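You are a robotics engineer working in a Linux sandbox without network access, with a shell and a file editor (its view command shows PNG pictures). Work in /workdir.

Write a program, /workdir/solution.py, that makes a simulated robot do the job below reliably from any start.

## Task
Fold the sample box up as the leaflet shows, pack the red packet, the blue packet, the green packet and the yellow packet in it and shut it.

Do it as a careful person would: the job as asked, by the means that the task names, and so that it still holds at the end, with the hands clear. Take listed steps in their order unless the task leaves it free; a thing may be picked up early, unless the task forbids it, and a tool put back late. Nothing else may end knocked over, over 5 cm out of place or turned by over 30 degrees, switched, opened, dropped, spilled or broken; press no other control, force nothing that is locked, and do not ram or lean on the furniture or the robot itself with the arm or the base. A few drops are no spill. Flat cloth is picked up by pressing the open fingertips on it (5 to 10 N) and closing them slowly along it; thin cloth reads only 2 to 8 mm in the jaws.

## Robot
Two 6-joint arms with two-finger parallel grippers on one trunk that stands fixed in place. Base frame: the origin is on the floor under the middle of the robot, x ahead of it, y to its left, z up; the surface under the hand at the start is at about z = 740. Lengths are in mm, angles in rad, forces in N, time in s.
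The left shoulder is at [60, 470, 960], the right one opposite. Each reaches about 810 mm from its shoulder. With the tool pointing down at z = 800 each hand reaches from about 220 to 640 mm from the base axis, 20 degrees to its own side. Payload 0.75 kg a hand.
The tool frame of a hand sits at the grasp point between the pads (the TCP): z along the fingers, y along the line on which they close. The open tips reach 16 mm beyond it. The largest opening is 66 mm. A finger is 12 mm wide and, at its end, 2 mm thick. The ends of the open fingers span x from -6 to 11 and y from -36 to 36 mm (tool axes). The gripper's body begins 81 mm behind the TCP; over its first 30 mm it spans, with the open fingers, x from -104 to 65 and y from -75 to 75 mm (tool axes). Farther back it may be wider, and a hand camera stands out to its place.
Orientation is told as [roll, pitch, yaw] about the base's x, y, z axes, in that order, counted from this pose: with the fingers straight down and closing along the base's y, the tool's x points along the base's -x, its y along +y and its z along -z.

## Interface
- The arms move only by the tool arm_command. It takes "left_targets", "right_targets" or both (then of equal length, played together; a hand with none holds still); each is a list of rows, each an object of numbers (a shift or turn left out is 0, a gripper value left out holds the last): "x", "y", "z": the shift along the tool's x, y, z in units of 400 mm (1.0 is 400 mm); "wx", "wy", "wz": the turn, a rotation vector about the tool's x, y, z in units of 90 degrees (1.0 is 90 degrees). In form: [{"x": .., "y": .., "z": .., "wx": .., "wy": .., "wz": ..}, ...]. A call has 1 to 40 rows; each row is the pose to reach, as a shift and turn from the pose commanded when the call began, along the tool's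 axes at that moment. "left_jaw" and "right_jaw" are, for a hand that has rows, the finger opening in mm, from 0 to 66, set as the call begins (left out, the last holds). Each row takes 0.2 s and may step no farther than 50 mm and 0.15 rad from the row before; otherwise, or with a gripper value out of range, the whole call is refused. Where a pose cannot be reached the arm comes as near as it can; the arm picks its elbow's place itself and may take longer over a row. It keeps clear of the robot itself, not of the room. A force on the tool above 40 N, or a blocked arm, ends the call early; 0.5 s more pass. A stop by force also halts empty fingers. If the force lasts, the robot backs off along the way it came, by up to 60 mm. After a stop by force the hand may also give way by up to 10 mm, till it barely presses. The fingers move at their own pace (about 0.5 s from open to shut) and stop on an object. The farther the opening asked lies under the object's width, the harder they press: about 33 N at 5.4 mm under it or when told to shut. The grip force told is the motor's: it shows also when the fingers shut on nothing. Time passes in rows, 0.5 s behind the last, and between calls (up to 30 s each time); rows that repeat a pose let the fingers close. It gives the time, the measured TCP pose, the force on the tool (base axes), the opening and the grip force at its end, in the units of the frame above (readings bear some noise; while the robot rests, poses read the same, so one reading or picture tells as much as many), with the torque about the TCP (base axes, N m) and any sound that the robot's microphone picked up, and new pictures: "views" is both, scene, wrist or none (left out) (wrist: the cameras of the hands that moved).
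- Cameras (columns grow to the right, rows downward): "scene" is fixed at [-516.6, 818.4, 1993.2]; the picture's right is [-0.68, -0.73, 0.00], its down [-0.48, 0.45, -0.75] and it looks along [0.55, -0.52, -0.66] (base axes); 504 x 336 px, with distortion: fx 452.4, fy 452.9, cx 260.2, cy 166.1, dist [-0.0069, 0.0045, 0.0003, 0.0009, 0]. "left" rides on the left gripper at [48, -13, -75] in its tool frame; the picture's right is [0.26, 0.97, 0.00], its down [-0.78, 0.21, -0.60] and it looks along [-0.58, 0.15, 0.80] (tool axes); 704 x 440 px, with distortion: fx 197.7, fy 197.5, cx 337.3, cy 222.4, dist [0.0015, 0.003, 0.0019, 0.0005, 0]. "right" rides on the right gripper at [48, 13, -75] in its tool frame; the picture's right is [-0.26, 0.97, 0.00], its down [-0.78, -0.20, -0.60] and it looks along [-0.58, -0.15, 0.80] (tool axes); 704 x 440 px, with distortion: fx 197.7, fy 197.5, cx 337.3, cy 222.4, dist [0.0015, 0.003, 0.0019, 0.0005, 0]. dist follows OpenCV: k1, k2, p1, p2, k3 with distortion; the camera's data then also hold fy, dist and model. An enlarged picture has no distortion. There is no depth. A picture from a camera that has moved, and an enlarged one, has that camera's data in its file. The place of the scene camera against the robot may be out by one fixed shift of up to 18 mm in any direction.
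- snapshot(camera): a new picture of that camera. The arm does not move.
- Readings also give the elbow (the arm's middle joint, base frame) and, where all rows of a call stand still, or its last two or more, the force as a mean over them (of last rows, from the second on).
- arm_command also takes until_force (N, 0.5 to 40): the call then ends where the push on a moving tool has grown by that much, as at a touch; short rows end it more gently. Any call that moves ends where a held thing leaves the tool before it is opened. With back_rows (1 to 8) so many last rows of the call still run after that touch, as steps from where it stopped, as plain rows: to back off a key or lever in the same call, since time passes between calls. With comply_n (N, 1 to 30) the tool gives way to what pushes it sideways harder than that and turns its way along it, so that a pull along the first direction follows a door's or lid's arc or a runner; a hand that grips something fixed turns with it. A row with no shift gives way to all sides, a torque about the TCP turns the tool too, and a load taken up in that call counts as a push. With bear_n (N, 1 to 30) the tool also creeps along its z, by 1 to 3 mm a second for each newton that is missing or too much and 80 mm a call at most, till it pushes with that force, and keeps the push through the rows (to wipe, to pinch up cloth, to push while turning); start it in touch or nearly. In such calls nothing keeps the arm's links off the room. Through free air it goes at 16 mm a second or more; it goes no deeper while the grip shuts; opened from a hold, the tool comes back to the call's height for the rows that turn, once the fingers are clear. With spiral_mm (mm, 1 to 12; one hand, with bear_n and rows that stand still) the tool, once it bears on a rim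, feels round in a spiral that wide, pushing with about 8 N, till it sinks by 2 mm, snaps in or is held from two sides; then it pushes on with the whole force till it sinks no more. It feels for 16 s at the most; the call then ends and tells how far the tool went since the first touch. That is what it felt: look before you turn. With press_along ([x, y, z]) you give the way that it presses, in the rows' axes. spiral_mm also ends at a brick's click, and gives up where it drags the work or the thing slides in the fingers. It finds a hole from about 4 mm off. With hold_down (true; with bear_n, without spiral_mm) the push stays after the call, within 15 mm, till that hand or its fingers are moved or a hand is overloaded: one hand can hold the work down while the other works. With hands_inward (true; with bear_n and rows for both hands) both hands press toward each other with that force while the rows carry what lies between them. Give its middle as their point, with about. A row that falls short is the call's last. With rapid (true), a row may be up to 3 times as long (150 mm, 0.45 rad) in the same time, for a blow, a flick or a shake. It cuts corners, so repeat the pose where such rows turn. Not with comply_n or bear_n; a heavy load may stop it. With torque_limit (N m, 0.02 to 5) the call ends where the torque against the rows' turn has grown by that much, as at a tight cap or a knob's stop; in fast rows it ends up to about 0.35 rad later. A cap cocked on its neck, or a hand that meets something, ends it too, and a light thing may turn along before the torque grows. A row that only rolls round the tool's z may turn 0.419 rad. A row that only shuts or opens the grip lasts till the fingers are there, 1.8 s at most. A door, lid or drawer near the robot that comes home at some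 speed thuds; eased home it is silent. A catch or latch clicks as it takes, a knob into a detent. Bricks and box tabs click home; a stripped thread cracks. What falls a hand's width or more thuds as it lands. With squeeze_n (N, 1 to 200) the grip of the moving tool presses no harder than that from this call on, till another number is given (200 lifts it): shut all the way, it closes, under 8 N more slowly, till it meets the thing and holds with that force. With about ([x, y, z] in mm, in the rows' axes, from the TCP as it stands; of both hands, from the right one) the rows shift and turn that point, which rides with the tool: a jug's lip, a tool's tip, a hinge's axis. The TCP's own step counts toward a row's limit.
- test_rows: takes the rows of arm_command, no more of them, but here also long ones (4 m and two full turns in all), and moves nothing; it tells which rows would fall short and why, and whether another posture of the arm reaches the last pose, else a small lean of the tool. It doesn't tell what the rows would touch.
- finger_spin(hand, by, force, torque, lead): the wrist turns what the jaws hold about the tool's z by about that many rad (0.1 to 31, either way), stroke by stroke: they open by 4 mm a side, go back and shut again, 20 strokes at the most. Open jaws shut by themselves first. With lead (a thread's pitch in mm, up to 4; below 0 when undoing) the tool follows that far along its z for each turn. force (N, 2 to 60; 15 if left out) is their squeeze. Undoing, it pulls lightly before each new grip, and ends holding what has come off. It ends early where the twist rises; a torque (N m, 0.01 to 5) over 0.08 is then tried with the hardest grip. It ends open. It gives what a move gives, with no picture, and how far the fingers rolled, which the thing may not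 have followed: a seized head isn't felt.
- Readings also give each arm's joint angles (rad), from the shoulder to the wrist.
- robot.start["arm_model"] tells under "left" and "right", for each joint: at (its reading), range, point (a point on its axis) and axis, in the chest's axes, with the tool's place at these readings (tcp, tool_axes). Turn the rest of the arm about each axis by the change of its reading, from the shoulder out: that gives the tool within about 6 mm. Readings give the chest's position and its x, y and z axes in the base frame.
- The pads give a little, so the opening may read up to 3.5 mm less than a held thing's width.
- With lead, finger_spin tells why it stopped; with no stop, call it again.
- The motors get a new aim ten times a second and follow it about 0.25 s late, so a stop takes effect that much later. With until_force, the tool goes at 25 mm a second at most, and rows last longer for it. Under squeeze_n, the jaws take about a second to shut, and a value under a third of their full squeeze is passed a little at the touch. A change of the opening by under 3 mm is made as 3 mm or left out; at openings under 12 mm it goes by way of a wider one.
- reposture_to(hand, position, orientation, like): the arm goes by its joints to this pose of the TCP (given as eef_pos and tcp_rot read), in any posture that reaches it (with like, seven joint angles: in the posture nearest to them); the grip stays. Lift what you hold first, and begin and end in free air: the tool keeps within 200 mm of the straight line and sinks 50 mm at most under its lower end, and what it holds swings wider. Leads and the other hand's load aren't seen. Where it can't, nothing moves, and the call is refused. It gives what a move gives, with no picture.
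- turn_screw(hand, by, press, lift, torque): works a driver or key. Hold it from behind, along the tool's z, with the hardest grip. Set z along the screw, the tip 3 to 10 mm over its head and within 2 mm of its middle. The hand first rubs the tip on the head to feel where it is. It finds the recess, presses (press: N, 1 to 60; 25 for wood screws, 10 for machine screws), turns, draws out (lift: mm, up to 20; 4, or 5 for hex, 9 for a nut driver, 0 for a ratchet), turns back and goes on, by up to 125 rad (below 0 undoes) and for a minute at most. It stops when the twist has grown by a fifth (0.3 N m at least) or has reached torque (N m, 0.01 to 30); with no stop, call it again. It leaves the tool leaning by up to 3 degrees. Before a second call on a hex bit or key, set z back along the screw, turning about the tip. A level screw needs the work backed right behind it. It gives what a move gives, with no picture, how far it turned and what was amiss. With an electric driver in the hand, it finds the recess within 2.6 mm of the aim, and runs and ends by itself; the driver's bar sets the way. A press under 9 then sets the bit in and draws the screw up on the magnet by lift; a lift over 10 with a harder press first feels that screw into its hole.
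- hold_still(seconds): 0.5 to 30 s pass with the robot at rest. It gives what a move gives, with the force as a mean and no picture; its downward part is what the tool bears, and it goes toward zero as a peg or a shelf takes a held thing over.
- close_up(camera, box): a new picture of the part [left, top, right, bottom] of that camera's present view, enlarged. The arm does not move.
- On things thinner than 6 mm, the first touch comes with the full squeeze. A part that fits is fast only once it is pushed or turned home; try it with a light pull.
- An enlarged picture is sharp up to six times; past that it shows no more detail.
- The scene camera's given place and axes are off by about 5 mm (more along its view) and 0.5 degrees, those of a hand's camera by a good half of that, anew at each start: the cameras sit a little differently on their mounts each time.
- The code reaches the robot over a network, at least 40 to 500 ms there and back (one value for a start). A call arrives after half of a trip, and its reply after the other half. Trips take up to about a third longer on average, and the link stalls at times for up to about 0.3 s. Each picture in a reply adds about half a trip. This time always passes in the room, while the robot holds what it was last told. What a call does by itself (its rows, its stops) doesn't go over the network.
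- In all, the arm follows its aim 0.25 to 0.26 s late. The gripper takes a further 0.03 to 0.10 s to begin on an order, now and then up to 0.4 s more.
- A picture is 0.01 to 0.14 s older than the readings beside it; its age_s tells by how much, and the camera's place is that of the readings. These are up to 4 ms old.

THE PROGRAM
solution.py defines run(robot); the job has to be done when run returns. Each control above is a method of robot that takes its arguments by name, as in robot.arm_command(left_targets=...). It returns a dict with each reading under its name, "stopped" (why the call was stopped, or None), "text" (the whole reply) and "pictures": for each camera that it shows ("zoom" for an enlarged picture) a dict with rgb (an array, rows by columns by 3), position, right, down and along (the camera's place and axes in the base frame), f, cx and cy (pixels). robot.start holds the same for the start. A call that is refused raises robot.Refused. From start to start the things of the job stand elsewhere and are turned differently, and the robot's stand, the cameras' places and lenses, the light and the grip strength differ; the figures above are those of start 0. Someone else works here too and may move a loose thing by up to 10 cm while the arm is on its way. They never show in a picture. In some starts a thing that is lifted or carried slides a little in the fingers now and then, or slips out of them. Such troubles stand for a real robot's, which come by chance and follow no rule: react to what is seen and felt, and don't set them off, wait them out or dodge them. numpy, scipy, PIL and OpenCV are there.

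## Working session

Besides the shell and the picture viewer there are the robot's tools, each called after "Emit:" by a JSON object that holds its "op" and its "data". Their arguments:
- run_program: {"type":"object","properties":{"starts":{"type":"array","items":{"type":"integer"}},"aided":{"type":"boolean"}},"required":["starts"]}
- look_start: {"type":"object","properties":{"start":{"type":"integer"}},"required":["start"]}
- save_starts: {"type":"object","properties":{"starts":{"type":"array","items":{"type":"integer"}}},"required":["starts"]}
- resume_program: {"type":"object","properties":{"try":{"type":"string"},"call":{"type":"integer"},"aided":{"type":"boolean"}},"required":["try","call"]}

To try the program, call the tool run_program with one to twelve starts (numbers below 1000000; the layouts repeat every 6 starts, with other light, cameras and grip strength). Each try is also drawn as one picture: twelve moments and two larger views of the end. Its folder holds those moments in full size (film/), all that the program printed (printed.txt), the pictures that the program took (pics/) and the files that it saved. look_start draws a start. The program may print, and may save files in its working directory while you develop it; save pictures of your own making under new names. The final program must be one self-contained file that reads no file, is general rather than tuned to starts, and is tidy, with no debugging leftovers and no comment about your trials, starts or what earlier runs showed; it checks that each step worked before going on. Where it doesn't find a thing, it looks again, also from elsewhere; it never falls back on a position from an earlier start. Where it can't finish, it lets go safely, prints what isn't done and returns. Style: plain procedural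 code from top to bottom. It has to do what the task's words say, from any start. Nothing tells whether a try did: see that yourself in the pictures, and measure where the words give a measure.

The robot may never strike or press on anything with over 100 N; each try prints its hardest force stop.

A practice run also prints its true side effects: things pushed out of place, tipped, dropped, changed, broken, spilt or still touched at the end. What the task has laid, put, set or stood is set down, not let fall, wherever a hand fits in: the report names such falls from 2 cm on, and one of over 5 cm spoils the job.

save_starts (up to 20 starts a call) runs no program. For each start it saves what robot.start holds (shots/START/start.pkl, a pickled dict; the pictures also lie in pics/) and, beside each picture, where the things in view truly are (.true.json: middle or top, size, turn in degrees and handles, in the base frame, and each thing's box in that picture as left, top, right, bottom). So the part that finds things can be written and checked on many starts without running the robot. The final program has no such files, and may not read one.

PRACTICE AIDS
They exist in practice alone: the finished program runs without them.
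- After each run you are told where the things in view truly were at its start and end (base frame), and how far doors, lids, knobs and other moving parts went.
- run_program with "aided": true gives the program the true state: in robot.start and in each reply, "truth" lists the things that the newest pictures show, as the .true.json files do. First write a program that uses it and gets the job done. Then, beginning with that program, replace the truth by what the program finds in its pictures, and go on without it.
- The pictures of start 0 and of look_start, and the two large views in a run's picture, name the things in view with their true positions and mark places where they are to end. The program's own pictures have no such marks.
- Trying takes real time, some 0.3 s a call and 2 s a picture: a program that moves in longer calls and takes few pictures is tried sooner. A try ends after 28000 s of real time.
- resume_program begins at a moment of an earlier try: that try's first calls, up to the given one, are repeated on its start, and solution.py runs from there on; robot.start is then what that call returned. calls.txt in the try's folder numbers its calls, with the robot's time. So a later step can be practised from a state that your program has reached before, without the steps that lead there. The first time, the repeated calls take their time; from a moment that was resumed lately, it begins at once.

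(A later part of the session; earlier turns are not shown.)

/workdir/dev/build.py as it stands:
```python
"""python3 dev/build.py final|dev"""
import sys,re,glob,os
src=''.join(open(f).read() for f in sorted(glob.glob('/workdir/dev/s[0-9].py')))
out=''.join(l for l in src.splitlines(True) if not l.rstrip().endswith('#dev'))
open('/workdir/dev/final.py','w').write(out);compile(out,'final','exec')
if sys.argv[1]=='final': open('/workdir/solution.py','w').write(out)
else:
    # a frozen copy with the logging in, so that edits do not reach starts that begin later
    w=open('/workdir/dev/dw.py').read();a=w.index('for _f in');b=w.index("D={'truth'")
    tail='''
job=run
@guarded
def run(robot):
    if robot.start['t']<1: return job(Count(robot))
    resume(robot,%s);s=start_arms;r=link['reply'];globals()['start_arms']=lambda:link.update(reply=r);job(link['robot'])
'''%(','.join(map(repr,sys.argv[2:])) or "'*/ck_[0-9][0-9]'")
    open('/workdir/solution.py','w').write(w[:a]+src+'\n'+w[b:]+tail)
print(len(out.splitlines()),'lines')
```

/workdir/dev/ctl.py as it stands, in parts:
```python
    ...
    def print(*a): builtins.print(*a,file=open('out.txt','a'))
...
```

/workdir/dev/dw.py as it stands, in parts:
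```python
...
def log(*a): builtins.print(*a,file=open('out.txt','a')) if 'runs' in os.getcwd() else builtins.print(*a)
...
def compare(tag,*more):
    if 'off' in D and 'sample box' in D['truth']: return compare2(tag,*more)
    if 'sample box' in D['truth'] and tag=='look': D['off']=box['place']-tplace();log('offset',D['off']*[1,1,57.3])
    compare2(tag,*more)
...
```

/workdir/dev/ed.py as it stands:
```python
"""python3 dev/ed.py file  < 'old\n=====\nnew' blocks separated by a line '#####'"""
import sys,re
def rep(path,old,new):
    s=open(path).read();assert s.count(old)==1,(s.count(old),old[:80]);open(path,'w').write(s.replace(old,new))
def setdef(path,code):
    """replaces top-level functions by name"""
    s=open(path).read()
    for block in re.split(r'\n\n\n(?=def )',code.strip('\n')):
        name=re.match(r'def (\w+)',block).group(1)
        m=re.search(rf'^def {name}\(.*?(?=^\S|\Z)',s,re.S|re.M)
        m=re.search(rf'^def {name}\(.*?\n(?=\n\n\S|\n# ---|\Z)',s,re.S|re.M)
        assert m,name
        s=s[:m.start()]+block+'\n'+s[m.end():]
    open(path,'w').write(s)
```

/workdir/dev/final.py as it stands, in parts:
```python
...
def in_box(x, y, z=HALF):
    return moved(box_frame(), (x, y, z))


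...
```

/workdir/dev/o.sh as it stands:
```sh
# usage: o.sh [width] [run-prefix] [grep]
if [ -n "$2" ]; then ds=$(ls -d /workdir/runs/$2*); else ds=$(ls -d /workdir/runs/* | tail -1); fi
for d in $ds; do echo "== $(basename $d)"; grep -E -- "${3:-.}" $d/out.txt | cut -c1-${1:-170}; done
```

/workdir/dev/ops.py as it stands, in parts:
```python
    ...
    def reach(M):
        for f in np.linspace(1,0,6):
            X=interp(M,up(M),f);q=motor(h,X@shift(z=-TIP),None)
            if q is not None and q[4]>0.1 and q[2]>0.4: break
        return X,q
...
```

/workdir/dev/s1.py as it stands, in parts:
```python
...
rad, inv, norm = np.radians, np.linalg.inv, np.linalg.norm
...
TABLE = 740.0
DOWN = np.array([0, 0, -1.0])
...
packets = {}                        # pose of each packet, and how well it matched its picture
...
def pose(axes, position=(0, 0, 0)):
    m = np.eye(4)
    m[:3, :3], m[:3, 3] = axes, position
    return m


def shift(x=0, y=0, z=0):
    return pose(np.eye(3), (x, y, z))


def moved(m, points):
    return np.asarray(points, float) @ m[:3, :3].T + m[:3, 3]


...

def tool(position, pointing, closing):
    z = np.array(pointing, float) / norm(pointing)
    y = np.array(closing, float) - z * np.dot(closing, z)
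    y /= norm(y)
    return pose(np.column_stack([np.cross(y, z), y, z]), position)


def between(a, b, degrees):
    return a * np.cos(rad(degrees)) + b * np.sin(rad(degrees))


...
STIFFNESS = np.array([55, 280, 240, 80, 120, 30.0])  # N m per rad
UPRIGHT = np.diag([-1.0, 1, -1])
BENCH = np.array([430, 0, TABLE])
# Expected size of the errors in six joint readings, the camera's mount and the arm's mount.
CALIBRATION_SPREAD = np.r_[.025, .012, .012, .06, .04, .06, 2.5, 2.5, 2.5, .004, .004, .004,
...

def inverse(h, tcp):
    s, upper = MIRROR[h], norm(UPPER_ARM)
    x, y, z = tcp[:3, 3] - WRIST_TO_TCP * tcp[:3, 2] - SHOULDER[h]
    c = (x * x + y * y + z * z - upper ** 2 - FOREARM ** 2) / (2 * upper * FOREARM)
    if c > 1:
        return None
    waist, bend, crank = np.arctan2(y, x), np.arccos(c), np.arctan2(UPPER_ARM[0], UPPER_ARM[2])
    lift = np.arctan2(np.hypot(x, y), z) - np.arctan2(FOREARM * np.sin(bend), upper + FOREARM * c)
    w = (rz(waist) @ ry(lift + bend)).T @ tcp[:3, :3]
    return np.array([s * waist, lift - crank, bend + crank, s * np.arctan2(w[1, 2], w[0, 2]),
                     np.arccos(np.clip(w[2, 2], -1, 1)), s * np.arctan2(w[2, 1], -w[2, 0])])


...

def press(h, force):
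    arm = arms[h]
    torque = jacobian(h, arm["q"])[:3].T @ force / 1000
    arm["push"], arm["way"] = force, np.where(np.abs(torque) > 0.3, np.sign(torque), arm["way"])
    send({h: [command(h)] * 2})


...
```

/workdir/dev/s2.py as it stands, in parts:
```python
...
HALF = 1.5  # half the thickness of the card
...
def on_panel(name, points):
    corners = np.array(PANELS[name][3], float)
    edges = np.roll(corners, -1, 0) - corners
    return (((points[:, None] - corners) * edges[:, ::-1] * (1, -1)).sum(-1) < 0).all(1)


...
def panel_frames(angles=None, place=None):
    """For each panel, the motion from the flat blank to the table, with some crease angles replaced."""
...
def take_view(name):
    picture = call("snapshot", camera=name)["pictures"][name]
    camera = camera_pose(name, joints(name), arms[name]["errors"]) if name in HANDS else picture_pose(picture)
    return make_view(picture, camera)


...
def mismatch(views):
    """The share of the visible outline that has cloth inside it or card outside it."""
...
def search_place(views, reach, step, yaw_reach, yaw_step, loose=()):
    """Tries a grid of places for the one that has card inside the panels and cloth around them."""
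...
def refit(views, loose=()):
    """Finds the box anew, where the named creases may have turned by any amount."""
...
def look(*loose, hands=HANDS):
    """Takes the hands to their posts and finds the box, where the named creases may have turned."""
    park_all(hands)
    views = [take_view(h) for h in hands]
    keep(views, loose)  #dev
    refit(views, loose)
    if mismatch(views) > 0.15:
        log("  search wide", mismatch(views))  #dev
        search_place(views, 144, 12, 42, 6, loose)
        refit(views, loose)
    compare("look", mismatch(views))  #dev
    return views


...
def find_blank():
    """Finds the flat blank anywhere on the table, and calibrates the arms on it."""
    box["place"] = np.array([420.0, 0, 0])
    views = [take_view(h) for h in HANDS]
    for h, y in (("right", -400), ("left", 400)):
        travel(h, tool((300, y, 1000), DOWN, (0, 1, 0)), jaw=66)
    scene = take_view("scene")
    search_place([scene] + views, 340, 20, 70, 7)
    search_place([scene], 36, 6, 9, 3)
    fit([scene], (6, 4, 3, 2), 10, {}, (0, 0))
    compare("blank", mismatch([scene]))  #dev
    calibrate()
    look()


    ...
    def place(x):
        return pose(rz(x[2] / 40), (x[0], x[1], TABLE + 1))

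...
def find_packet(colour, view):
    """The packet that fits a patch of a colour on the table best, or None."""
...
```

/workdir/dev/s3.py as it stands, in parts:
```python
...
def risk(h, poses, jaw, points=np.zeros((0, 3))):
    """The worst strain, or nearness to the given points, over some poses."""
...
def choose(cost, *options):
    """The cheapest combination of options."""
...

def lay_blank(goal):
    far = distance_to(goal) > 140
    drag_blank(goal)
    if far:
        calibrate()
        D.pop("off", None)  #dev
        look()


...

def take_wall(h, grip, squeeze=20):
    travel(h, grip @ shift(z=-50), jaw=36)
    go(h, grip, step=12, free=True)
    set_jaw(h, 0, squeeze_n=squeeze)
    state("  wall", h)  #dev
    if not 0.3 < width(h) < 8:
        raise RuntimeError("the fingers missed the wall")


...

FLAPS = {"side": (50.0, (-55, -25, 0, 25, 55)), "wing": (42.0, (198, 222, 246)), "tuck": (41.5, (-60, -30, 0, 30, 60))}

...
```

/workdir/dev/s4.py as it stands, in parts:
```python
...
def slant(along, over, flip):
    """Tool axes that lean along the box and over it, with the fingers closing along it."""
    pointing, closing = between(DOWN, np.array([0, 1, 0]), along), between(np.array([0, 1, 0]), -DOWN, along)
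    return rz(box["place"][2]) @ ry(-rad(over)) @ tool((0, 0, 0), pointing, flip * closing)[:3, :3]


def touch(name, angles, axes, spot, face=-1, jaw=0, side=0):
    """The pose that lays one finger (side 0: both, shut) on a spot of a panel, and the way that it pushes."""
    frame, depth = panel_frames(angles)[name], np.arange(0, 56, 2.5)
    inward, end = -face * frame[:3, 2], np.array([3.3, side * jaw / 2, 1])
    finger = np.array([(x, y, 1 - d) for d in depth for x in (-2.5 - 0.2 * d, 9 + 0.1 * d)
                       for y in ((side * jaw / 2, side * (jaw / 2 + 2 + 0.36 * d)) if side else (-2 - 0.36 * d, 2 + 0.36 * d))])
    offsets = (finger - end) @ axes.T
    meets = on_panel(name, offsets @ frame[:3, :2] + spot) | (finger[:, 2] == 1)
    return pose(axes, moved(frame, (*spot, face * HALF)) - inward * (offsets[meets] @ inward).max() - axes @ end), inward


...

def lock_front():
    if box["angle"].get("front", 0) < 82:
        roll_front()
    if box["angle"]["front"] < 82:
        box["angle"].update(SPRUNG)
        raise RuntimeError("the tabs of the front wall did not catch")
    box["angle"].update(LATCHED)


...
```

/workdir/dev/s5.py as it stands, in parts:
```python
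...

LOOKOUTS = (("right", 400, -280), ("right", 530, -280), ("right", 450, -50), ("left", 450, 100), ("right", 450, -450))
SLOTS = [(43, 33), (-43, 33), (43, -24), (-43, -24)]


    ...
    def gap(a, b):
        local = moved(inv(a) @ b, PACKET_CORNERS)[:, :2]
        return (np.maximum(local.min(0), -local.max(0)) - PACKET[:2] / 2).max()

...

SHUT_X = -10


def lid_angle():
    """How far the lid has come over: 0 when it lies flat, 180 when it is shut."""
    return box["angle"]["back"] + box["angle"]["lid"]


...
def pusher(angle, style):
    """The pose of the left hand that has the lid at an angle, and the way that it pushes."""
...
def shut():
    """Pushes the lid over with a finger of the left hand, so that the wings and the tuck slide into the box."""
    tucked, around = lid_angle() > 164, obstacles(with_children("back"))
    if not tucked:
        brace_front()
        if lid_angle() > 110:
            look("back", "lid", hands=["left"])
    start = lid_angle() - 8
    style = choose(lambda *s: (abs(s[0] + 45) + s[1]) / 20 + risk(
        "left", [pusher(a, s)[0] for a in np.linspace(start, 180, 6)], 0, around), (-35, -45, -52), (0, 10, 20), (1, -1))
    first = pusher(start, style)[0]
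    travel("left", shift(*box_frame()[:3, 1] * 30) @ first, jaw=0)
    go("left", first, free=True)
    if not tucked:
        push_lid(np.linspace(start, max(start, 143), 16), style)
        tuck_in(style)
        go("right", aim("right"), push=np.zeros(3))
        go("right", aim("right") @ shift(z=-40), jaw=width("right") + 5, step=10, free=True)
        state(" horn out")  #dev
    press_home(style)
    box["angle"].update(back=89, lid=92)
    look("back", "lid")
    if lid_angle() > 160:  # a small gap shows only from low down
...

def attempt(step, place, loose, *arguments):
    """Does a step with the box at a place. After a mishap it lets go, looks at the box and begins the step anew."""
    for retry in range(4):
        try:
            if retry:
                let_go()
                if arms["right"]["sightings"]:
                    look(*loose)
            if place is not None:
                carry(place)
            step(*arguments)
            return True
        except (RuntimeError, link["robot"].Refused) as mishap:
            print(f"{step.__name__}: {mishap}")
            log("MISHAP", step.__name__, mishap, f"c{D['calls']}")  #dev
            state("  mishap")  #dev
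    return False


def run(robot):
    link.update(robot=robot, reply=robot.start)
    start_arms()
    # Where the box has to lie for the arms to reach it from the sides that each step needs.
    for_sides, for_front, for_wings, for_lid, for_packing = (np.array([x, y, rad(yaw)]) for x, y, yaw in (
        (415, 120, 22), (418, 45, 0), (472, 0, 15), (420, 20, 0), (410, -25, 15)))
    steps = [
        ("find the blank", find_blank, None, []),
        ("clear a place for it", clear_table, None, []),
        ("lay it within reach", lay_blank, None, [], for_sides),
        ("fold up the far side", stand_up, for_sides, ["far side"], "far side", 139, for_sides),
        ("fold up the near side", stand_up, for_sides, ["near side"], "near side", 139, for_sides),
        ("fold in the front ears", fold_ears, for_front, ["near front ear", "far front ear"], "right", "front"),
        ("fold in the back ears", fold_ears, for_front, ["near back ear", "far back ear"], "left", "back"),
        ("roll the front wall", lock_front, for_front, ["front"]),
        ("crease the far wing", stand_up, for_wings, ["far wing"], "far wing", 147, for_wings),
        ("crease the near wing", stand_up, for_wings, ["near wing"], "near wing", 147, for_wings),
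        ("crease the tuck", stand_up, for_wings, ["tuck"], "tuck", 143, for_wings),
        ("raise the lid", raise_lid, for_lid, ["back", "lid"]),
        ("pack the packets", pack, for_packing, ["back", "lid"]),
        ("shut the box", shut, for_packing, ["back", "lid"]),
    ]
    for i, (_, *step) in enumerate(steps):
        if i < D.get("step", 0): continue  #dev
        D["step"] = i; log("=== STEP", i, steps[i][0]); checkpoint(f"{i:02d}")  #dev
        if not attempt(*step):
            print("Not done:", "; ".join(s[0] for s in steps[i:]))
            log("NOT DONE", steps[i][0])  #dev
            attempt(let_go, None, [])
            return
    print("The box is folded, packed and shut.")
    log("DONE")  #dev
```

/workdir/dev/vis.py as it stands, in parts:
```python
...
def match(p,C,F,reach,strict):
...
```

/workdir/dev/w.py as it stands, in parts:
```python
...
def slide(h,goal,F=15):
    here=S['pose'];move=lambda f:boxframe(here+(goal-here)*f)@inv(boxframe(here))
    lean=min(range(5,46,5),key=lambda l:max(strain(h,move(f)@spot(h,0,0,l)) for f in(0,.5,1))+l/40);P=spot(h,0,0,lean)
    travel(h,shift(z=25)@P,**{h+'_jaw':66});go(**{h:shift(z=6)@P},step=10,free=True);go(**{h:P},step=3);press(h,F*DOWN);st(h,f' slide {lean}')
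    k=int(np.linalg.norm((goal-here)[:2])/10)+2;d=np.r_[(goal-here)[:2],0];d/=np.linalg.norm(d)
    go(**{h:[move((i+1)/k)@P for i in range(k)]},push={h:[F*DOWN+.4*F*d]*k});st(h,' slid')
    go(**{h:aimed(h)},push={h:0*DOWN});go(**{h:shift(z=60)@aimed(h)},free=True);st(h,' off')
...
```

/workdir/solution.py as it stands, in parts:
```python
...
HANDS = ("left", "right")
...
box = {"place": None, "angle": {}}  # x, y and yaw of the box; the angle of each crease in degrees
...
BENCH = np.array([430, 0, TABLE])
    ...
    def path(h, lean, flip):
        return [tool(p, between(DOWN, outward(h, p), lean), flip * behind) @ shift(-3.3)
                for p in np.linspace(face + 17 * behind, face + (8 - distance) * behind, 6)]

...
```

```bash
cd /workdir && for r in 100_start54 100_start57; do sh dev/o.sh 170 $r | sed -n '/STEP 12/,/STEP 13/p'; done; for r in 103_start60 103_start61; do sh dev/o.sh 170 $r | sed -n '/STEP 12/,/STEP 13/p' | grep -E "survey|confirm|look"; done
```

```text
=== STEP 12 pack the packets
checkpoint 12 call 499 t1269
  choose carry ('right', 0, 0, 1) 0.0
  wall  box 424,17,-1 z743 tilt1 r: e 1,1,-1 F 0,1,2 w2/21 t1278
look err 0.1,-1.4,-0.1 nbe-2 top-5 inner+6 tuck+3 | 0.03 | back=31 box 412,-25,15 c509 t1289 r1076 cpu20
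  survey right 530 -280 red at 388,-225,10 match 0.55 err 1.7,-2.1,1.0 z753 age0 c513
  survey right 530 -280 blue at 380,-299,-1 match 0.64 err 0.8,0.6,1.3 z753 age0 c513
  survey right 530 -280 green at 492,-221,6 match 0.57 err 0.0,-2.5,1.7 z753 age0 c513
  survey right 530 -280 yellow at 574,-292,-6 match 0.59 err 3.9,-2.0,0.3 z753 age0 c513
  choose move_packet ('right', 20, 1, 0) 1.8
  confirm red at 388,-223,9 match 0.89 err 1.3,-0.6,0.3 z753 age0 c515
  grip  box 412,-25,15 r: e -1,2,-2 F 1,1,4 w46/7 t1308
  carry  box 412,-25,15 r: e 0,-0,2 F -1,0,-3 w46/7 t1310
  carry  box 412,-25,15 r: e 2,-3,3 F -7,-6,-0 w46/7 t1314
  carry  box 412,-25,15 r: e 3,-2,4 F 1,1,1 w46/7 t1315
  carry  box 412,-25,15 r: e 3,-2,3 F -0,-1,3 w46/7 t1316
  confirm red at 446,17,14 match 0.91 err 2.3,-0.6,0.3 z756 age0 c526
  choose move_packet ('right', 0, -1, 0) 0.0
  confirm blue at 379,-301,-1 match 0.79 err 0.4,-1.2,0.6 z753 age0 c529
  grip  box 412,-25,15 r: e -1,-1,-2 F -1,0,4 w46/4 t1338
  carry  box 412,-25,15 r: e 3,-1,3 F 2,0,-2 w46/4 t1339
  carry  box 412,-25,15 r: e 1,-1,1 F -5,-5,0 w46/4 t1343
  carry  box 412,-25,15 r: e 2,-0,2 F -0,-0,1 w46/4 t1345
  carry  box 412,-25,15 r: e 2,0,6 F 0,0,6 w46/5 t1346
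  confirm blue at 359,-4,14 match 0.75 err -0.4,-1.3,0.3 z756 age0 c540
  choose move_packet ('right', 10, -1, 0) 0.7
  confirm green at 493,-220,4 match 0.76 err 1.4,-1.3,-0.4 z753 age0 c542
  grip  box 412,-25,15 r: e 1,-1,0 F -1,-1,2 w46/5 t1359
STOP stopped in row 5 (right hand): the held thing left the tool; the commanded pose is now the measured one []
  carry  box 412,-25,15 r: e 2,-0,4 F -5,-0,0 w30/0 t1364
  survey right 530 -280 green at 492,-219,0 match 0.55 err 1.1,-1.1,0.0 z753 age0 c555
  choose move_packet ('right', 10, -1, 0) 0.7
  confirm green at 492,-219,0 match 0.74 err 1.2,-1.0,0.0 z753 age0 c558
  grip  box 412,-25,15 r: e 1,0,-1 F -1,-1,2 w46/5 t1396
  carry  box 412,-25,15 r: e 0,-0,-0 F 0,0,-3 w46/5 t1397
  carry  box 412,-25,15 r: e -0,1,1 F -7,-5,0 w46/5 t1400
  carry  box 412,-25,15 r: e 1,1,2 F 1,0,2 w46/5 t1402
  carry  box 412,-25,15 r: e 2,2,6 F -1,-2,4 w46/5 t1403
  confirm green at 455,-37,15 match 0.72 err 1.3,-1.1,1.0 z756 age0 c569
  choose move_packet ('right', 0, 1, 0) 0.0
  confirm yellow at 573,-290,-5 match 0.76 err 3.3,-0.1,1.0 z753 age0 c572
  grip  box 412,-25,15 r: e -1,0,-2 F 2,0,2 w46/4 t1423
  carry  box 412,-25,15 r: e -1,-0,-2 F -0,0,-3 w46/5 t1425
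  carry  box 412,-25,15 r: e -1,1,1 F -5,-5,0 w46/6 t1429
  carry  box 412,-25,15 r: e 0,1,0 F 1,-0,1 w46/5 t1431
  carry  box 412,-25,15 r: e -0,1,2 F -1,-1,6 w46/5 t1432
  confirm yellow at 372,-58,14 match 0.74 err 2.4,-0.6,-0.4 z756 age0 c583
look err 0.8,-1.0,-0.2 nbe-2 top-5 inner+6 back-3 lid+3 tuck+3 | 0.0 |  box 412,-25,15 c586 t1445 r1184 cpu23
  survey right 450 -50 red at 444,21,12 match 0.58 err 1.6,-1.2,-0.9 z756 age0 c592
=== STEP 13 shut the box
=== STEP 12 pack the packets
checkpoint 12 call 470 t1235
  choose carry ('right', 0, 0, -1) 0.0
  wall back=35 box 416,20,0 z743 tilt1 r: e -1,-2,-2 F -2,-3,3 w2/33 t1254
look err 0.6,-0.5,0.4 nbe-3 top-5 inner+6 tuck+3 | 0.0 |  box 404,-22,15 c482 t1274 r1041 cpu22
  survey right 530 -280 red at 401,-266,-6 match 0.65 err -0.3,-1.4,-0.7 z753 age0 c486
  survey right 530 -280 blue at 339,-342,11 match 0.58 err 11.4,1.9,0.7 z753 age0 c486
  survey right 530 -280 green at 531,-255,31 match 0.66 err -0.6,-1.5,2.7 z753 age0 c486
  survey right 530 -280 yellow at 519,-345,9 match 0.63 err -0.4,-0.8,0.3 z753 age0 c486
  choose move_packet ('right', 20, -1, 0) 1.4
  confirm red at 389,-266,-5 match 0.87 err 28.2,3.0,-1.0 z753 age0 c488
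  grip  box 404,-22,15 r: e -2,-1,-3 F -0,-1,2 w30/0 t1300
  survey right 400 -280 red at 338,-274,-3 match 0.70 err 6.8,-1.2,2.1 z753 age0 c496
  choose move_packet ('right', 20, 1, 0) 1.6
  confirm red at 331,-273,-4 match 0.90 err 0.3,-0.4,0.7 z753 age0 c498
  grip  box 404,-22,15 r: e -0,0,-3 F 1,1,3 w46/8 t1322
  carry  box 404,-22,15 r: e 1,1,0 F -0,-1,-4 w46/8 t1323
  carry  box 404,-22,15 r: e 0,0,1 F -7,-6,-0 w46/7 t1328
  carry  box 404,-22,15 r: e 0,1,3 F 1,1,1 w46/7 t1329
  carry  box 405,-22,15 r: e 1,0,3 F -2,-2,4 w46/8 t1331
  confirm red at 443,20,15 match 0.93 err 0.2,-0.3,0.0 z756 age0 c509
  choose move_packet ('right', 0, 1, 0) 0.3
  confirm blue at 328,-344,11 match 0.88 err -0.2,-0.8,0.7 z753 age0 c511
  grip  box 405,-22,15 r: e -2,-1,-3 F 2,-1,3 w46/5 t1346
  carry  box 405,-22,15 r: e 1,0,1 F -1,-0,-3 w46/4 t1348
  carry  box 405,-22,15 r: e -1,0,1 F -6,-7,1 w46/4 t1352
  carry  box 405,-22,15 r: e -1,2,1 F 1,0,2 w46/5 t1354
  carry  box 405,-22,15 r: e -1,1,3 F -1,-2,6 w46/4 t1356
  confirm blue at 360,-1,14 match 0.90 err 0.5,0.2,-0.7 z756 age0 c522
  choose move_packet ('right', 10, 1, 0) 0.9
  confirm green at 532,-254,29 match 0.89 err -0.1,-0.6,0.6 z753 age0 c524
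  grip  box 405,-22,15 r: e -1,-1,-2 F 1,-0,2 w46/8 t1369
  carry  box 405,-22,15 r: e -1,-1,0 F 0,-0,-3 w46/8 t1371
  carry  box 405,-22,15 r: e -1,-0,3 F -8,-5,-0 w46/8 t1374
  carry  box 405,-22,15 r: e 0,1,2 F 1,0,1 w46/8 t1376
  carry  box 405,-21,15 r: e 1,2,8 F -1,0,10 w46/8 t1377
  confirm green at 462,-32,15 match 0.81 err 2.6,-0.0,0.0 z756 age0 c535
  choose move_packet ('right', 0, 1, 0) 0.0
  confirm yellow at 518,-345,9 match 0.83 err -1.7,-0.8,0.3 z753 age0 c537
  grip  box 405,-21,15 r: e -0,-1,-1 F 1,-0,6 w46/7 t1392
  carry  box 405,-21,15 r: e 1,-2,-1 F -1,-0,-3 w46/7 t1393
  carry  box 405,-21,15 r: e -1,1,0 F -6,-4,0 w46/6 t1398
  carry  box 405,-21,15 r: e -1,1,1 F 1,-0,2 w46/6 t1399
  carry  box 405,-21,15 r: e -1,2,3 F 0,-1,8 w46/7 t1401
  confirm yellow at 374,-56,14 match 0.88 err -0.2,-0.4,-0.7 z756 age0 c548
look err -0.1,-0.5,0.3 nbe-3 top-5 inner+6 back-2 lid+2 tuck+3 | 0.0 |  box 405,-20,15 c551 t1414 r1140 cpu25
=== STEP 13 shut the box
look 411,-26,15 0.0 front=89 top=82 inner=98 back=29 tuck=86 ns=89 nfe=90 nbe=81 nw=85 fs=89 ffe=90 fbe=81 fw=86 c745
  survey right 530 -280 red at 388,-222,9 match 0.52 c749
  survey right 530 -280 blue at 379,-297,-1 match 0.68 c749
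  survey right 530 -280 green at 490,-220,6 match 0.59 c749
  survey right 530 -280 yellow at 573,-290,-6 match 0.58 c749
  confirm red at 387,-222,9 match 0.90 c751
  confirm red at 446,17,15 match 0.91 c762
  confirm blue at 378,-300,-1 match 0.82 c765
  confirm blue at 360,-5,14 match 0.73 c776
  confirm green at 492,-219,4 match 0.75 c778
  confirm green at 458,-38,14 match 0.79 c789
  confirm yellow at 571,-290,-6 match 0.75 c792
  confirm yellow at 377,-59,15 match 0.74 c803
look 411,-25,15 0.0 front=89 top=82 inner=98 back=28 tuck=86 ns=88 nfe=90 nbe=81 nw=85 fs=89 ffe=90 fbe=81 fw=86 c806
  survey right 450 -50 red at 445,21,15 match 0.64 c812
look 408,-24,15 0.0 front=89 top=82 inner=98 back=31 tuck=86 ns=89 nfe=90 nbe=80 nw=86 fs=89 ffe=90 fbe=83 fw=87 c488
  survey right 530 -280 red at 465,-404,1 match 0.50 c492
  survey right 530 -280 blue at 337,-302,6 match 0.61 c492
  survey right 530 -280 green at 519,-228,0 match 0.51 c492
  survey right 530 -280 yellow at 479,-332,16 match 0.55 c492
  confirm red at 465,-406,1 match 0.75 c495
  confirm red at 444,18,15 match 0.78 c506
  confirm blue at 337,-303,6 match 0.76 c508
  confirm blue at 359,-2,15 match 0.75 c519
  confirm green at 519,-227,-1 match 0.76 c522
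  confirm green at 460,-33,15 match 0.72 c533
  confirm yellow at 480,-332,15 match 0.73 c535
  confirm yellow at 373,-56,15 match 0.75 c546
look 409,-22,15 0.0 front=89 top=82 inner=98 back=31 tuck=86 ns=89 nfe=90 nbe=80 nw=85 fs=89 ffe=90 fbe=83 fw=87 c549
  survey right 450 -50 red at 443,24,16 match 0.54 c555
```

```bash
cd /workdir && grep -h -A1 "search wide" runs/0[6789]*/out.txt runs/10*/out.txt | cut -c1-170 | head -40; python3 - <<'E'
import glob,re,numpy as np
v=[]
for d in sorted(glob.glob('runs/0[89]*')+glob.glob('runs/10[03]*')):
    try: t=open(d+'/out.txt').read()
    except: continue
    for l in t.split('\n'):
        m=re.match(r'look err.*?\| ([\d.]+) \|',l) or re.match(r'look \S+ ([\d.]+) ',l)
        if m: v.append((float(m.group(1)),d[5:],l[:120]))
v.sort(reverse=True); print(len(v)); [print(x) for x in v[:14]]
E
grep -h "^blank" runs/0[89]*/out.txt runs/10*/out.txt | cut -c1-60 | awk '{print}' | sort -t'|' -k2 -r | head -8
```

```text
  search wide 0.22532188841201717
look err -3.8,-1.0,-1.5 ns+6 fs+7 nfe+6 ffe+8 front-3 top+38 inner+31 | 0.22 | ns=81 fs=82 nfe=84 ffe=82 front=52 top=42 inner=69 box 412,45,1 c253 t655 r200 cpu1
--
  search wide 0.2205240174672489
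look err -2.9,-0.9,-1.1 ns+5 nfe+6 ffe+8 nbe-7 fbe+2 top+38 inner+36 | 0.19 | ns=82 nfe=84 ffe=82 front=52 top=42 inner=64 box 419,50,1 c306 t746 r748 cpu13
--
  search wide 0.2930591259640103
look err 4.1,-0.7,0.8 ns+6 fs+5 nfe-70 | 0.24 | ffe=82 box 412,42,0 c190 t505 r409 cpu10
--
  search wide 0.18457300275482094
look err 0.6,-0.3,-0.1 ns+6 fs+2 nfe-54 | 0.07 | nfe=86 box 412,42,0 c207 t559 r452 cpu11
--
  search wide 0.4057377049180328
look err 0.9,-2.7,0.4 nbe-3 top+2 back+71 lid-27 fw+2 | 0.41 |  box 401,-27,14 c546 t1329 r1159 cpu21
--
  search wide 0.434878587196468
look err 1.1,-2.4,0.1 nbe-3 top+2 back+71 lid-29 fw+2 | 0.44 |  box 396,-28,15 c575 t1394 r1218 cpu22
--
  search wide 0.4288939051918736
look err 0.3,-2.4,-0.5 nbe-3 top+2 back+71 lid-28 fw+2 | 0.44 |  box 393,-30,16 c605 t1462 r1292 cpu23
--
  search wide 0.40980392156862744
look err 0.5,-2.4,0.2 nbe-3 top+2 back+70 lid-29 fw+3 | 0.41 |  box 404,-25,14 c639 t1538 r1374 cpu25
--
  search wide 0.9399624765478424
look err -7.8,2.3,1.0 nbe-6 fbe-5 back+12 lid-11 | 0.19 | nbe=87 fbe=87 back=52 lid=56 tuck=85 nw=86 fw=86 box 514,-116,73 c544 t1379 r1119 cpu20
--
  search wide 0.21443736730360935
look err 0.6,-0.4,0.3 nbe-3 top-2 inner+3 tuck+2 | 0.01 | fbe=82 back=28 box 408,-23,14 c661 t1704 r1350 cpu22
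--
  search wide 0.15303430079155672
look err -0.3,0.3,-0.0  | 0.16 | fs=81 ffe=-1 fbe=-1 box 411,121,22 c145 t357 r281 cpu10
1158
(0.19, '085_start42', 'look err -7.8,2.3,1.0 nbe-6 fbe-5 back+12 lid-11 | 0.19 | nbe=87 fbe=87 back=52 lid=56 tuck=85 nw=86 fw=86 box 514,-116,')
(0.16, '100_start57', 'look err -0.3,0.3,-0.0  | 0.16 | fs=81 ffe=-1 fbe=-1 box 411,121,22 c145 t357 r281 cpu10')
(0.15, '100_start57', 'look err -0.5,0.2,-0.0  | 0.15 | ns=70 box 409,118,22 c182 t444 r353 cpu11')
(0.14, '100_start57', 'look err 0.2,0.9,0.4  | 0.14 | fs=29 box 409,114,21 c116 t285 r216 cpu9')
(0.14, '100_start57', 'look err 0.2,0.9,0.1  | 0.14 | fs=70 box 419,118,21 c132 t321 r250 cpu9')
(0.14, '100_start57', 'look err -0.3,0.4,-0.1  | 0.14 | ns=30 box 416,123,22 c166 t407 r325 cpu11')
(0.14, '081_start34', 'look err -2.2,-1.6,-1.0 ns+5 fs+7 nfe-3 | 0.14 | ffe=83 box 417,46,1 c335 t782 r599 cpu16')
(0.13, '103_start62', 'look 422,116,20 0.13  c61')
(0.13, '100_start57', 'look err -0.5,0.6,0.0  | 0.13 | ns=81 nfe=-1 nbe=-1 box 411,119,22 c195 t483 r384 cpu12')
(0.13, '090_start51', 'look err 1.4,0.1,0.3  | 0.13 | fs=31 box 396,119,22 c130 t336 r244 cpu7')
(0.13, '090_start51', 'look err 0.7,-0.4,0.7  | 0.13 | ns=67 fs=80 fw=1 box 408,117,21 c194 t497 r393 cpu8')
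(0.13, '090_start51', 'look err -1.5,0.5,-0.8  | 0.13 |  box 406,120,22 c79 t199 r143 cpu5')
(0.13, '085_start45', 'look err 0.2,-0.1,-0.3  | 0.13 | fs=59 box 410,112,23 c159 t371 r264 cpu8')
(0.12, '103_start63', 'look 415,121,22 0.12  c112')
blank err 15.5,12.1,0.8  | 0.07 |  box 414,1,2 c5 t8 r7 cpu2
blank err -2.9,17.8,-0.5  | 0.07 |  box 414,0,2 c5 t10 r11 c
blank err -8.3,-3.8,-0.1  | 0.04 |  box 369,242,43 c5 t7 r8 
blank err 8.6,-10.4,0.0  | 0.03 |  box 414,0,2 c5 t8 r8 cpu2
blank err -10.3,10.2,0.6  | 0.03 |  box 414,0,2 c5 t7 r8 cpu
blank err 8.2,-11.5,0.0  | 0.02 |  box 434,31,5 c5 t7 r8 cpu
blank err 9.9,9.8,-0.6  | 0.01 |  box 478,32,-2 c5 t8 r9 cpu
blank err 19.0,-1.9,-0.3  | 0.01 |  box 478,32,-2 c5 t8 r8 c
```

```bash
cd /workdir && python3 - <<'E'
import sys; sys.path.insert(0,'dev')
from ed import rep
rep('dev/s2.py','''    if mismatch(views) > 0.15:
        log("  search wide", mismatch(views))  #dev
        search_place(views, 144, 12, 42, 6, loose)
        refit(views, loose)
    compare("look", mismatch(views))  #dev
    return views
''','''    if mismatch(views) > 0.15:  # it may have been moved: search wider, and with the scene camera as well
        log("  search wide", mismatch(views))  #dev
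        search_place(views + [take_view("scene")], 144, 12, 42, 6, loose)
        refit(views, loose)
    compare("look", mismatch(views))  #dev
    if mismatch(views) > 0.55:
        raise RuntimeError("the box cannot be made out")
    return views
''')
rep('dev/s2.py','''    box["place"] = np.array([420.0, 0, 0])
    views = [take_view(h) for h in HANDS]
''','''    box["place"] = np.r_[BENCH[:2], 0]  # only the middle of the search
    views = [take_view(h) for h in HANDS]
''')
E
python3 dev/build.py final; awk 'length>120{print NR": "length": "$0}' solution.py; python3 -m pyflakes solution.py 2>&1 | head; python3 - <<'E'
import ast
t=ast.parse(open('/workdir/solution.py').read())
print([n.name for n in t.body if isinstance(n,ast.FunctionDef) and not ast.get_docstring(n) and n.end_lineno-n.lineno>3])
src=open('/workdir/solution.py').read()
import re
for n in t.body:
    names=[n.name] if isinstance(n,ast.FunctionDef) else [x.id for tt in getattr(n,'targets',[]) for x in ast.walk(tt) if isinstance(x,ast.Name)]
    for k in names:
        if len(re.findall(r'\b'+k+r'\b',src))<2: print('unused',k)
E
```

```text
1745 lines
481: 124:     bounds, broad = np.zeros(lit.shape, np.uint8), cv2.morphologyEx(cloth.astype(np.uint8), cv2.MORPH_OPEN, np.ones((4, 4)))
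1145: 128:                        for y in ((side * jaw / 2, side * (jaw / 2 + 2 + 0.36 * d)) if side else (-2 - 0.36 * d, 2 + 0.36 * d))])
1148: 121:     return pose(axes, moved(frame, (*spot, face * HALF)) - inward * (offsets[meets] @ inward).max() - axes @ end), inward
1201: 123: LATCHED = {"front": 90, "top": 82, "inner": 98, "near side": 89, "far side": 89, "near front ear": 90, "far front ear": 90}
1249: 123:     """Bends the inner wall over while the front wall leans back, so that it lands on the ears and doesn't push them in."""
1263: 125:         return [touch("front", {"front": a}, slant(45, over, flip), (ROLL_X, -117.5), jaw=50, side=-flip)[0] for a in angles]
1436: 126:         packets[colour] = max(seen[colour], key=lambda p: p["match"], default=None) or find_packet(colour, take_view("scene"))
1460: 122:     return min([max(gap(place, p["pose"]), gap(p["pose"], place)) for c, p in packets.items() if c != colour], default=99)
1494: 121:         return tool((8 * np.sin(rad(lean)), 0, 11), between(DOWN, np.array([1, 0, 0]), lean), (0, flip, 0)) @ shift(-3.3)
1664: 121:         "left", [pusher(a, s)[0] for a in np.linspace(start, 180, 6)], 0, around), (-35, -45, -52), (0, 10, 20), (1, -1))
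python3.13: No module named pyflakes
['tool', 'inverse', 'call', 'start_arms', 'press', 'lay_blank', 'take_wall', 'lock_front', 'run']
unused run
```

```bash
cd /workdir && cp -r dev /tmp/dev_backup_105 && python3 - <<'E'
import sys,re; sys.path.insert(0,'dev')
from ed import rep
rep('dev/s2.py','''    bounds, broad = np.zeros(lit.shape, np.uint8), cv2.morphologyEx(cloth.astype(np.uint8), cv2.MORPH_OPEN, np.ones((4, 4)))
''','''    bounds = np.zeros(lit.shape, np.uint8)
    broad = cv2.morphologyEx(cloth.astype(np.uint8), cv2.MORPH_OPEN, np.ones((4, 4)))
''')
rep('dev/s4.py','''    frame, depth = panel_frames(angles)[name], np.arange(0, 56, 2.5)
    inward, end = -face * frame[:3, 2], np.array([3.3, side * jaw / 2, 1])
    finger = np.array([(x, y, 1 - d) for d in depth for x in (-2.5 - 0.2 * d, 9 + 0.1 * d)
                       for y in ((side * jaw / 2, side * (jaw / 2 + 2 + 0.36 * d)) if side else (-2 - 0.36 * d, 2 + 0.36 * d))])
    offsets = (finger - end) @ axes.T
    meets = on_panel(name, offsets @ frame[:3, :2] + spot) | (finger[:, 2] == 1)
    return pose(axes, moved(frame, (*spot, face * HALF)) - inward * (offsets[meets] @ inward).max() - axes @ end), inward
''','''    frame, faces = panel_frames(angles)[name], (0, side) if side else (-1, 1)
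    inward, end = -face * frame[:3, 2], np.array([3.3, side * jaw / 2, 1])
    finger = np.array([(x, end[1] + s * (2 + 0.36 * d), 1 - d)  # it tapers towards its end
                       for d in np.arange(0, 56, 2.5) for x in (-2.5 - 0.2 * d, 9 + 0.1 * d) for s in faces])
    offsets = (finger - end) @ axes.T
    meets = on_panel(name, offsets @ frame[:3, :2] + spot) | (finger[:, 2] == 1)
    contact = moved(frame, (*spot, face * HALF)) - inward * (offsets[meets] @ inward).max()
    return pose(axes, contact - axes @ end), inward
''')
rep('dev/s4.py','''LATCHED = {"front": 90, "top": 82, "inner": 98, "near side": 89, "far side": 89, "near front ear": 90, "far front ear": 90}
SPRUNG = {"top": 50, "inner": 40, "near side": 84, "far side": 84}
ROLL_X = -40
''','''# The creases with the tabs in their slots, and with the inner wall sprung back out.
LATCHED = {"front": 90, "top": 82, "inner": 98, "near side": 89, "far side": 89,
           "near front ear": 90, "far front ear": 90}
SPRUNG = {"top": 50, "inner": 40, "near side": 84, "far side": 84}
ROLL_X = -40  # where along the front wall the fingers work
''')
rep('dev/s4.py','''    """Bends the inner wall over while the front wall leans back, so that it lands on the ears and doesn't push them in."""
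''','''    """Bends the inner wall over while the front wall leans back, so that it doesn't push the ears in."""
''')
rep('dev/s4.py','''        return [touch("front", {"front": a}, slant(45, over, flip), (ROLL_X, -117.5), jaw=50, side=-flip)[0] for a in angles]
''','''        axes = slant(45, over, flip)
        return [touch("front", {"front": a}, axes, (ROLL_X, -117.5), jaw=50, side=-flip)[0] for a in angles]
''')
rep('dev/s4.py','''def lock_front():
''','''def lock_front():
    """The front wall stays upright only if its tabs have caught."""
''')
rep('dev/s5.py','''        packets[colour] = max(seen[colour], key=lambda p: p["match"], default=None) or find_packet(colour, take_view("scene"))
        if not packets[colour]:
            del packets[colour]
            raise RuntimeError(f"the {colour} packet is nowhere to be seen")
''','''        best = max(seen[colour], key=lambda p: p["match"], default=None) or find_packet(colour, take_view("scene"))
        if not best:
            packets.pop(colour, None)
            raise RuntimeError(f"the {colour} packet is nowhere to be seen")
        packets[colour] = best
''')
rep('dev/s5.py','''    return min([max(gap(place, p["pose"]), gap(p["pose"], place)) for c, p in packets.items() if c != colour], default=99)
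''','''    others = [p["pose"] for c, p in packets.items() if c != colour]
    return min([max(gap(place, other), gap(other, place)) for other in others], default=99)
''')
rep('dev/s5.py','''        return tool((8 * np.sin(rad(lean)), 0, 11), between(DOWN, np.array([1, 0, 0]), lean), (0, flip, 0)) @ shift(-3.3)
''','''        pointing = between(DOWN, np.array([1, 0, 0]), lean)
        return tool((8 * np.sin(rad(lean)), 0, 11), pointing, (0, flip, 0)) @ shift(-3.3)
''')
rep('dev/s5.py','''    start = lid_angle() - 8
    style = choose(lambda *s: (abs(s[0] + 45) + s[1]) / 20 + risk(
        "left", [pusher(a, s)[0] for a in np.linspace(start, 180, 6)], 0, around), (-35, -45, -52), (0, 10, 20), (1, -1))
''','''    start = lid_angle() - 8

    def cost(along, over, flip):
        poses = [pusher(a, (along, over, flip))[0] for a in np.linspace(start, 180, 6)]
        return (abs(along + 45) + over) / 20 + risk("left", poses, 0, around)

    style = choose(cost, (-35, -45, -52), (0, 10, 20), (1, -1))
''')
rep('dev/s5.py','''SHUT_X = -10
''','''SHUT_X = -10  # where across the box the fingers work
''')
rep('dev/s5.py','''LOOKOUTS = (("right", 400, -280), ("right", 530, -280), ("right", 450, -50), ("left", 450, 100), ("right", 450, -450))
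SLOTS = [(43, 33), (-43, 33), (43, -24), (-43, -24)]
''','''# Views from above that cover the table between them, and the places for the packets in the box.
LOOKOUTS = (("right", 400, -280), ("right", 530, -280), ("right", 450, -50), ("left", 450, 100), ("right", 450, -450))
SLOTS = [(43, 33), (-43, 33), (43, -24), (-43, -24)]
''')
rep('dev/s5.py','''def attempt(step, place, loose, *arguments):
    """Does a step with the box at a place. After a mishap it lets go, looks at the box and begins the step anew."""
''','''def attempt(name, step, place, loose, *arguments):
    """Does a step with the box at a place. After a mishap it lets go, looks at the box and begins the step anew."""
''')
rep('dev/s5.py','''            print(f"{step.__name__}: {mishap}")
''','''            print(f"Could not {name} at this attempt: {mishap}")
''')
rep('dev/s5.py','''    steps = [
''','''    # What is done, by which function, where the box lies for it, the creases that it turns, and its arguments.
    steps = [
''')
rep('dev/s5.py','''    for i, (_, *step) in enumerate(steps):
''','''    for i, step in enumerate(steps):
''')
rep('dev/s5.py','''            attempt(let_go, None, [])
''','''            attempt("let go", let_go, None, [])
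''')
rep('dev/s3.py','''def lay_blank(goal):
''','''def lay_blank(goal):
    """The calibration holds only near where it was made, so it is repeated after a long slide."""
''')
rep('dev/s3.py','''def take_wall(h, grip, squeeze=20):
''','''def take_wall(h, grip, squeeze=20):
    """Pinches an upright panel, and makes sure that it is between the fingers."""
''')
rep('dev/s3.py','''FLAPS = {"side"''','''# The length of each kind of flap, and the places along its crease where the fingers may take it.
FLAPS = {"side"''')
rep('dev/s1.py','''def tool(position, pointing, closing):
''','''def tool(position, pointing, closing):
    """The pose of fingers that point one way and close as nearly as may be along another."""
''')
rep('dev/s1.py','''def inverse(h, tcp):
''','''def inverse(h, tcp):
    """The joint angles for a TCP pose, with the elbow up and the wrist bent down; None when out of reach."""
''')
rep('dev/s1.py','''def press(h, force):
''','''def press(h, force):
    """Pushes with a force where the hand stands, by commanding it beyond what it touches."""
''')
rep('dev/s1.py','''UPRIGHT = np.diag([-1.0, 1, -1])
BENCH = np.array([430, 0, TABLE])
''','''TIP_X = 3.3  # the middle of a fingertip lies this far along the tool's x
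UPRIGHT = np.diag([-1.0, 1, -1])
BENCH = np.array([430, 0, TABLE])  # the middle of what both hands can reach
''')
for f in ('dev/s3.py','dev/s4.py','dev/s5.py'):
    s=open(f).read(); s2=re.sub(r'(?<![\d.])3\.3(?!\d)','TIP_X',s); print(f,s2.count('TIP_X')); open(f,'w').write(s2)
E
python3 dev/build.py final; awk 'length>120{print NR": "length": "$0}' solution.py
cat > /tmp/t.py <<'E'
import numpy as np, pickle
def load(files):
    g={}
    for f in files: exec(open(f).read(),g)
    return g
import glob
a=load(sorted(glob.glob('/tmp/dev_backup_105/s[0-9].py'))); b=load(sorted(glob.glob('/workdir/dev/s[0-9].py')))
for g in (a,b): g['box']['place']=np.array([418,45,0.1])
rng=np.random.default_rng(0); worst=0
for i in range(300):
    name=rng.choice(['front','inner','lid','near front ear']); ang={name:rng.uniform(0,120)}
    args=(rng.uniform(-45,45),rng.uniform(0,20),rng.choice([-1,1]))
    spot={'front':(-40,-117),'inner':(-40,-170),'lid':(-10,250),'near front ear':(-118,-122)}[name]
    side=int(rng.choice([-1,0,1])); jaw=rng.uniform(10,60)*(side!=0)
    r=[g['touch'](name,ang,g['slant'](*args),spot,jaw=jaw,side=side)[0] for g in (a,b)]
    worst=max(worst,np.abs(r[0]-r[1]).max())
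print(worst)
E
python3 /tmp/t.py
```

```text
dev/s3.py 1
dev/s4.py 5
dev/s5.py 3
1767 lines
1304: 122:         return pose(slant(-along, over, flip), in_box(ROLL_X, -73.7, 12)) @ shift(-TIP_X, -flip * between(4.6, 20, along))
1.4210854715202004e-14
```

```bash
cd /workdir && python3 - <<'E'
import sys,re; sys.path.insert(0,'dev')
from ed import rep
rep('dev/s4.py','''        return pose(slant(-along, over, flip), in_box(ROLL_X, -73.7, 12)) @ shift(-TIP_X, -flip * between(4.6, 20, along))
''','''        inner_tip = pose(slant(-along, over, flip), in_box(ROLL_X, -73.7, 12))
        return inner_tip @ shift(-TIP_X, -flip * between(4.6, 20, along))
''')
E
python3 dev/build.py dev
```

```text
1768 lines
```

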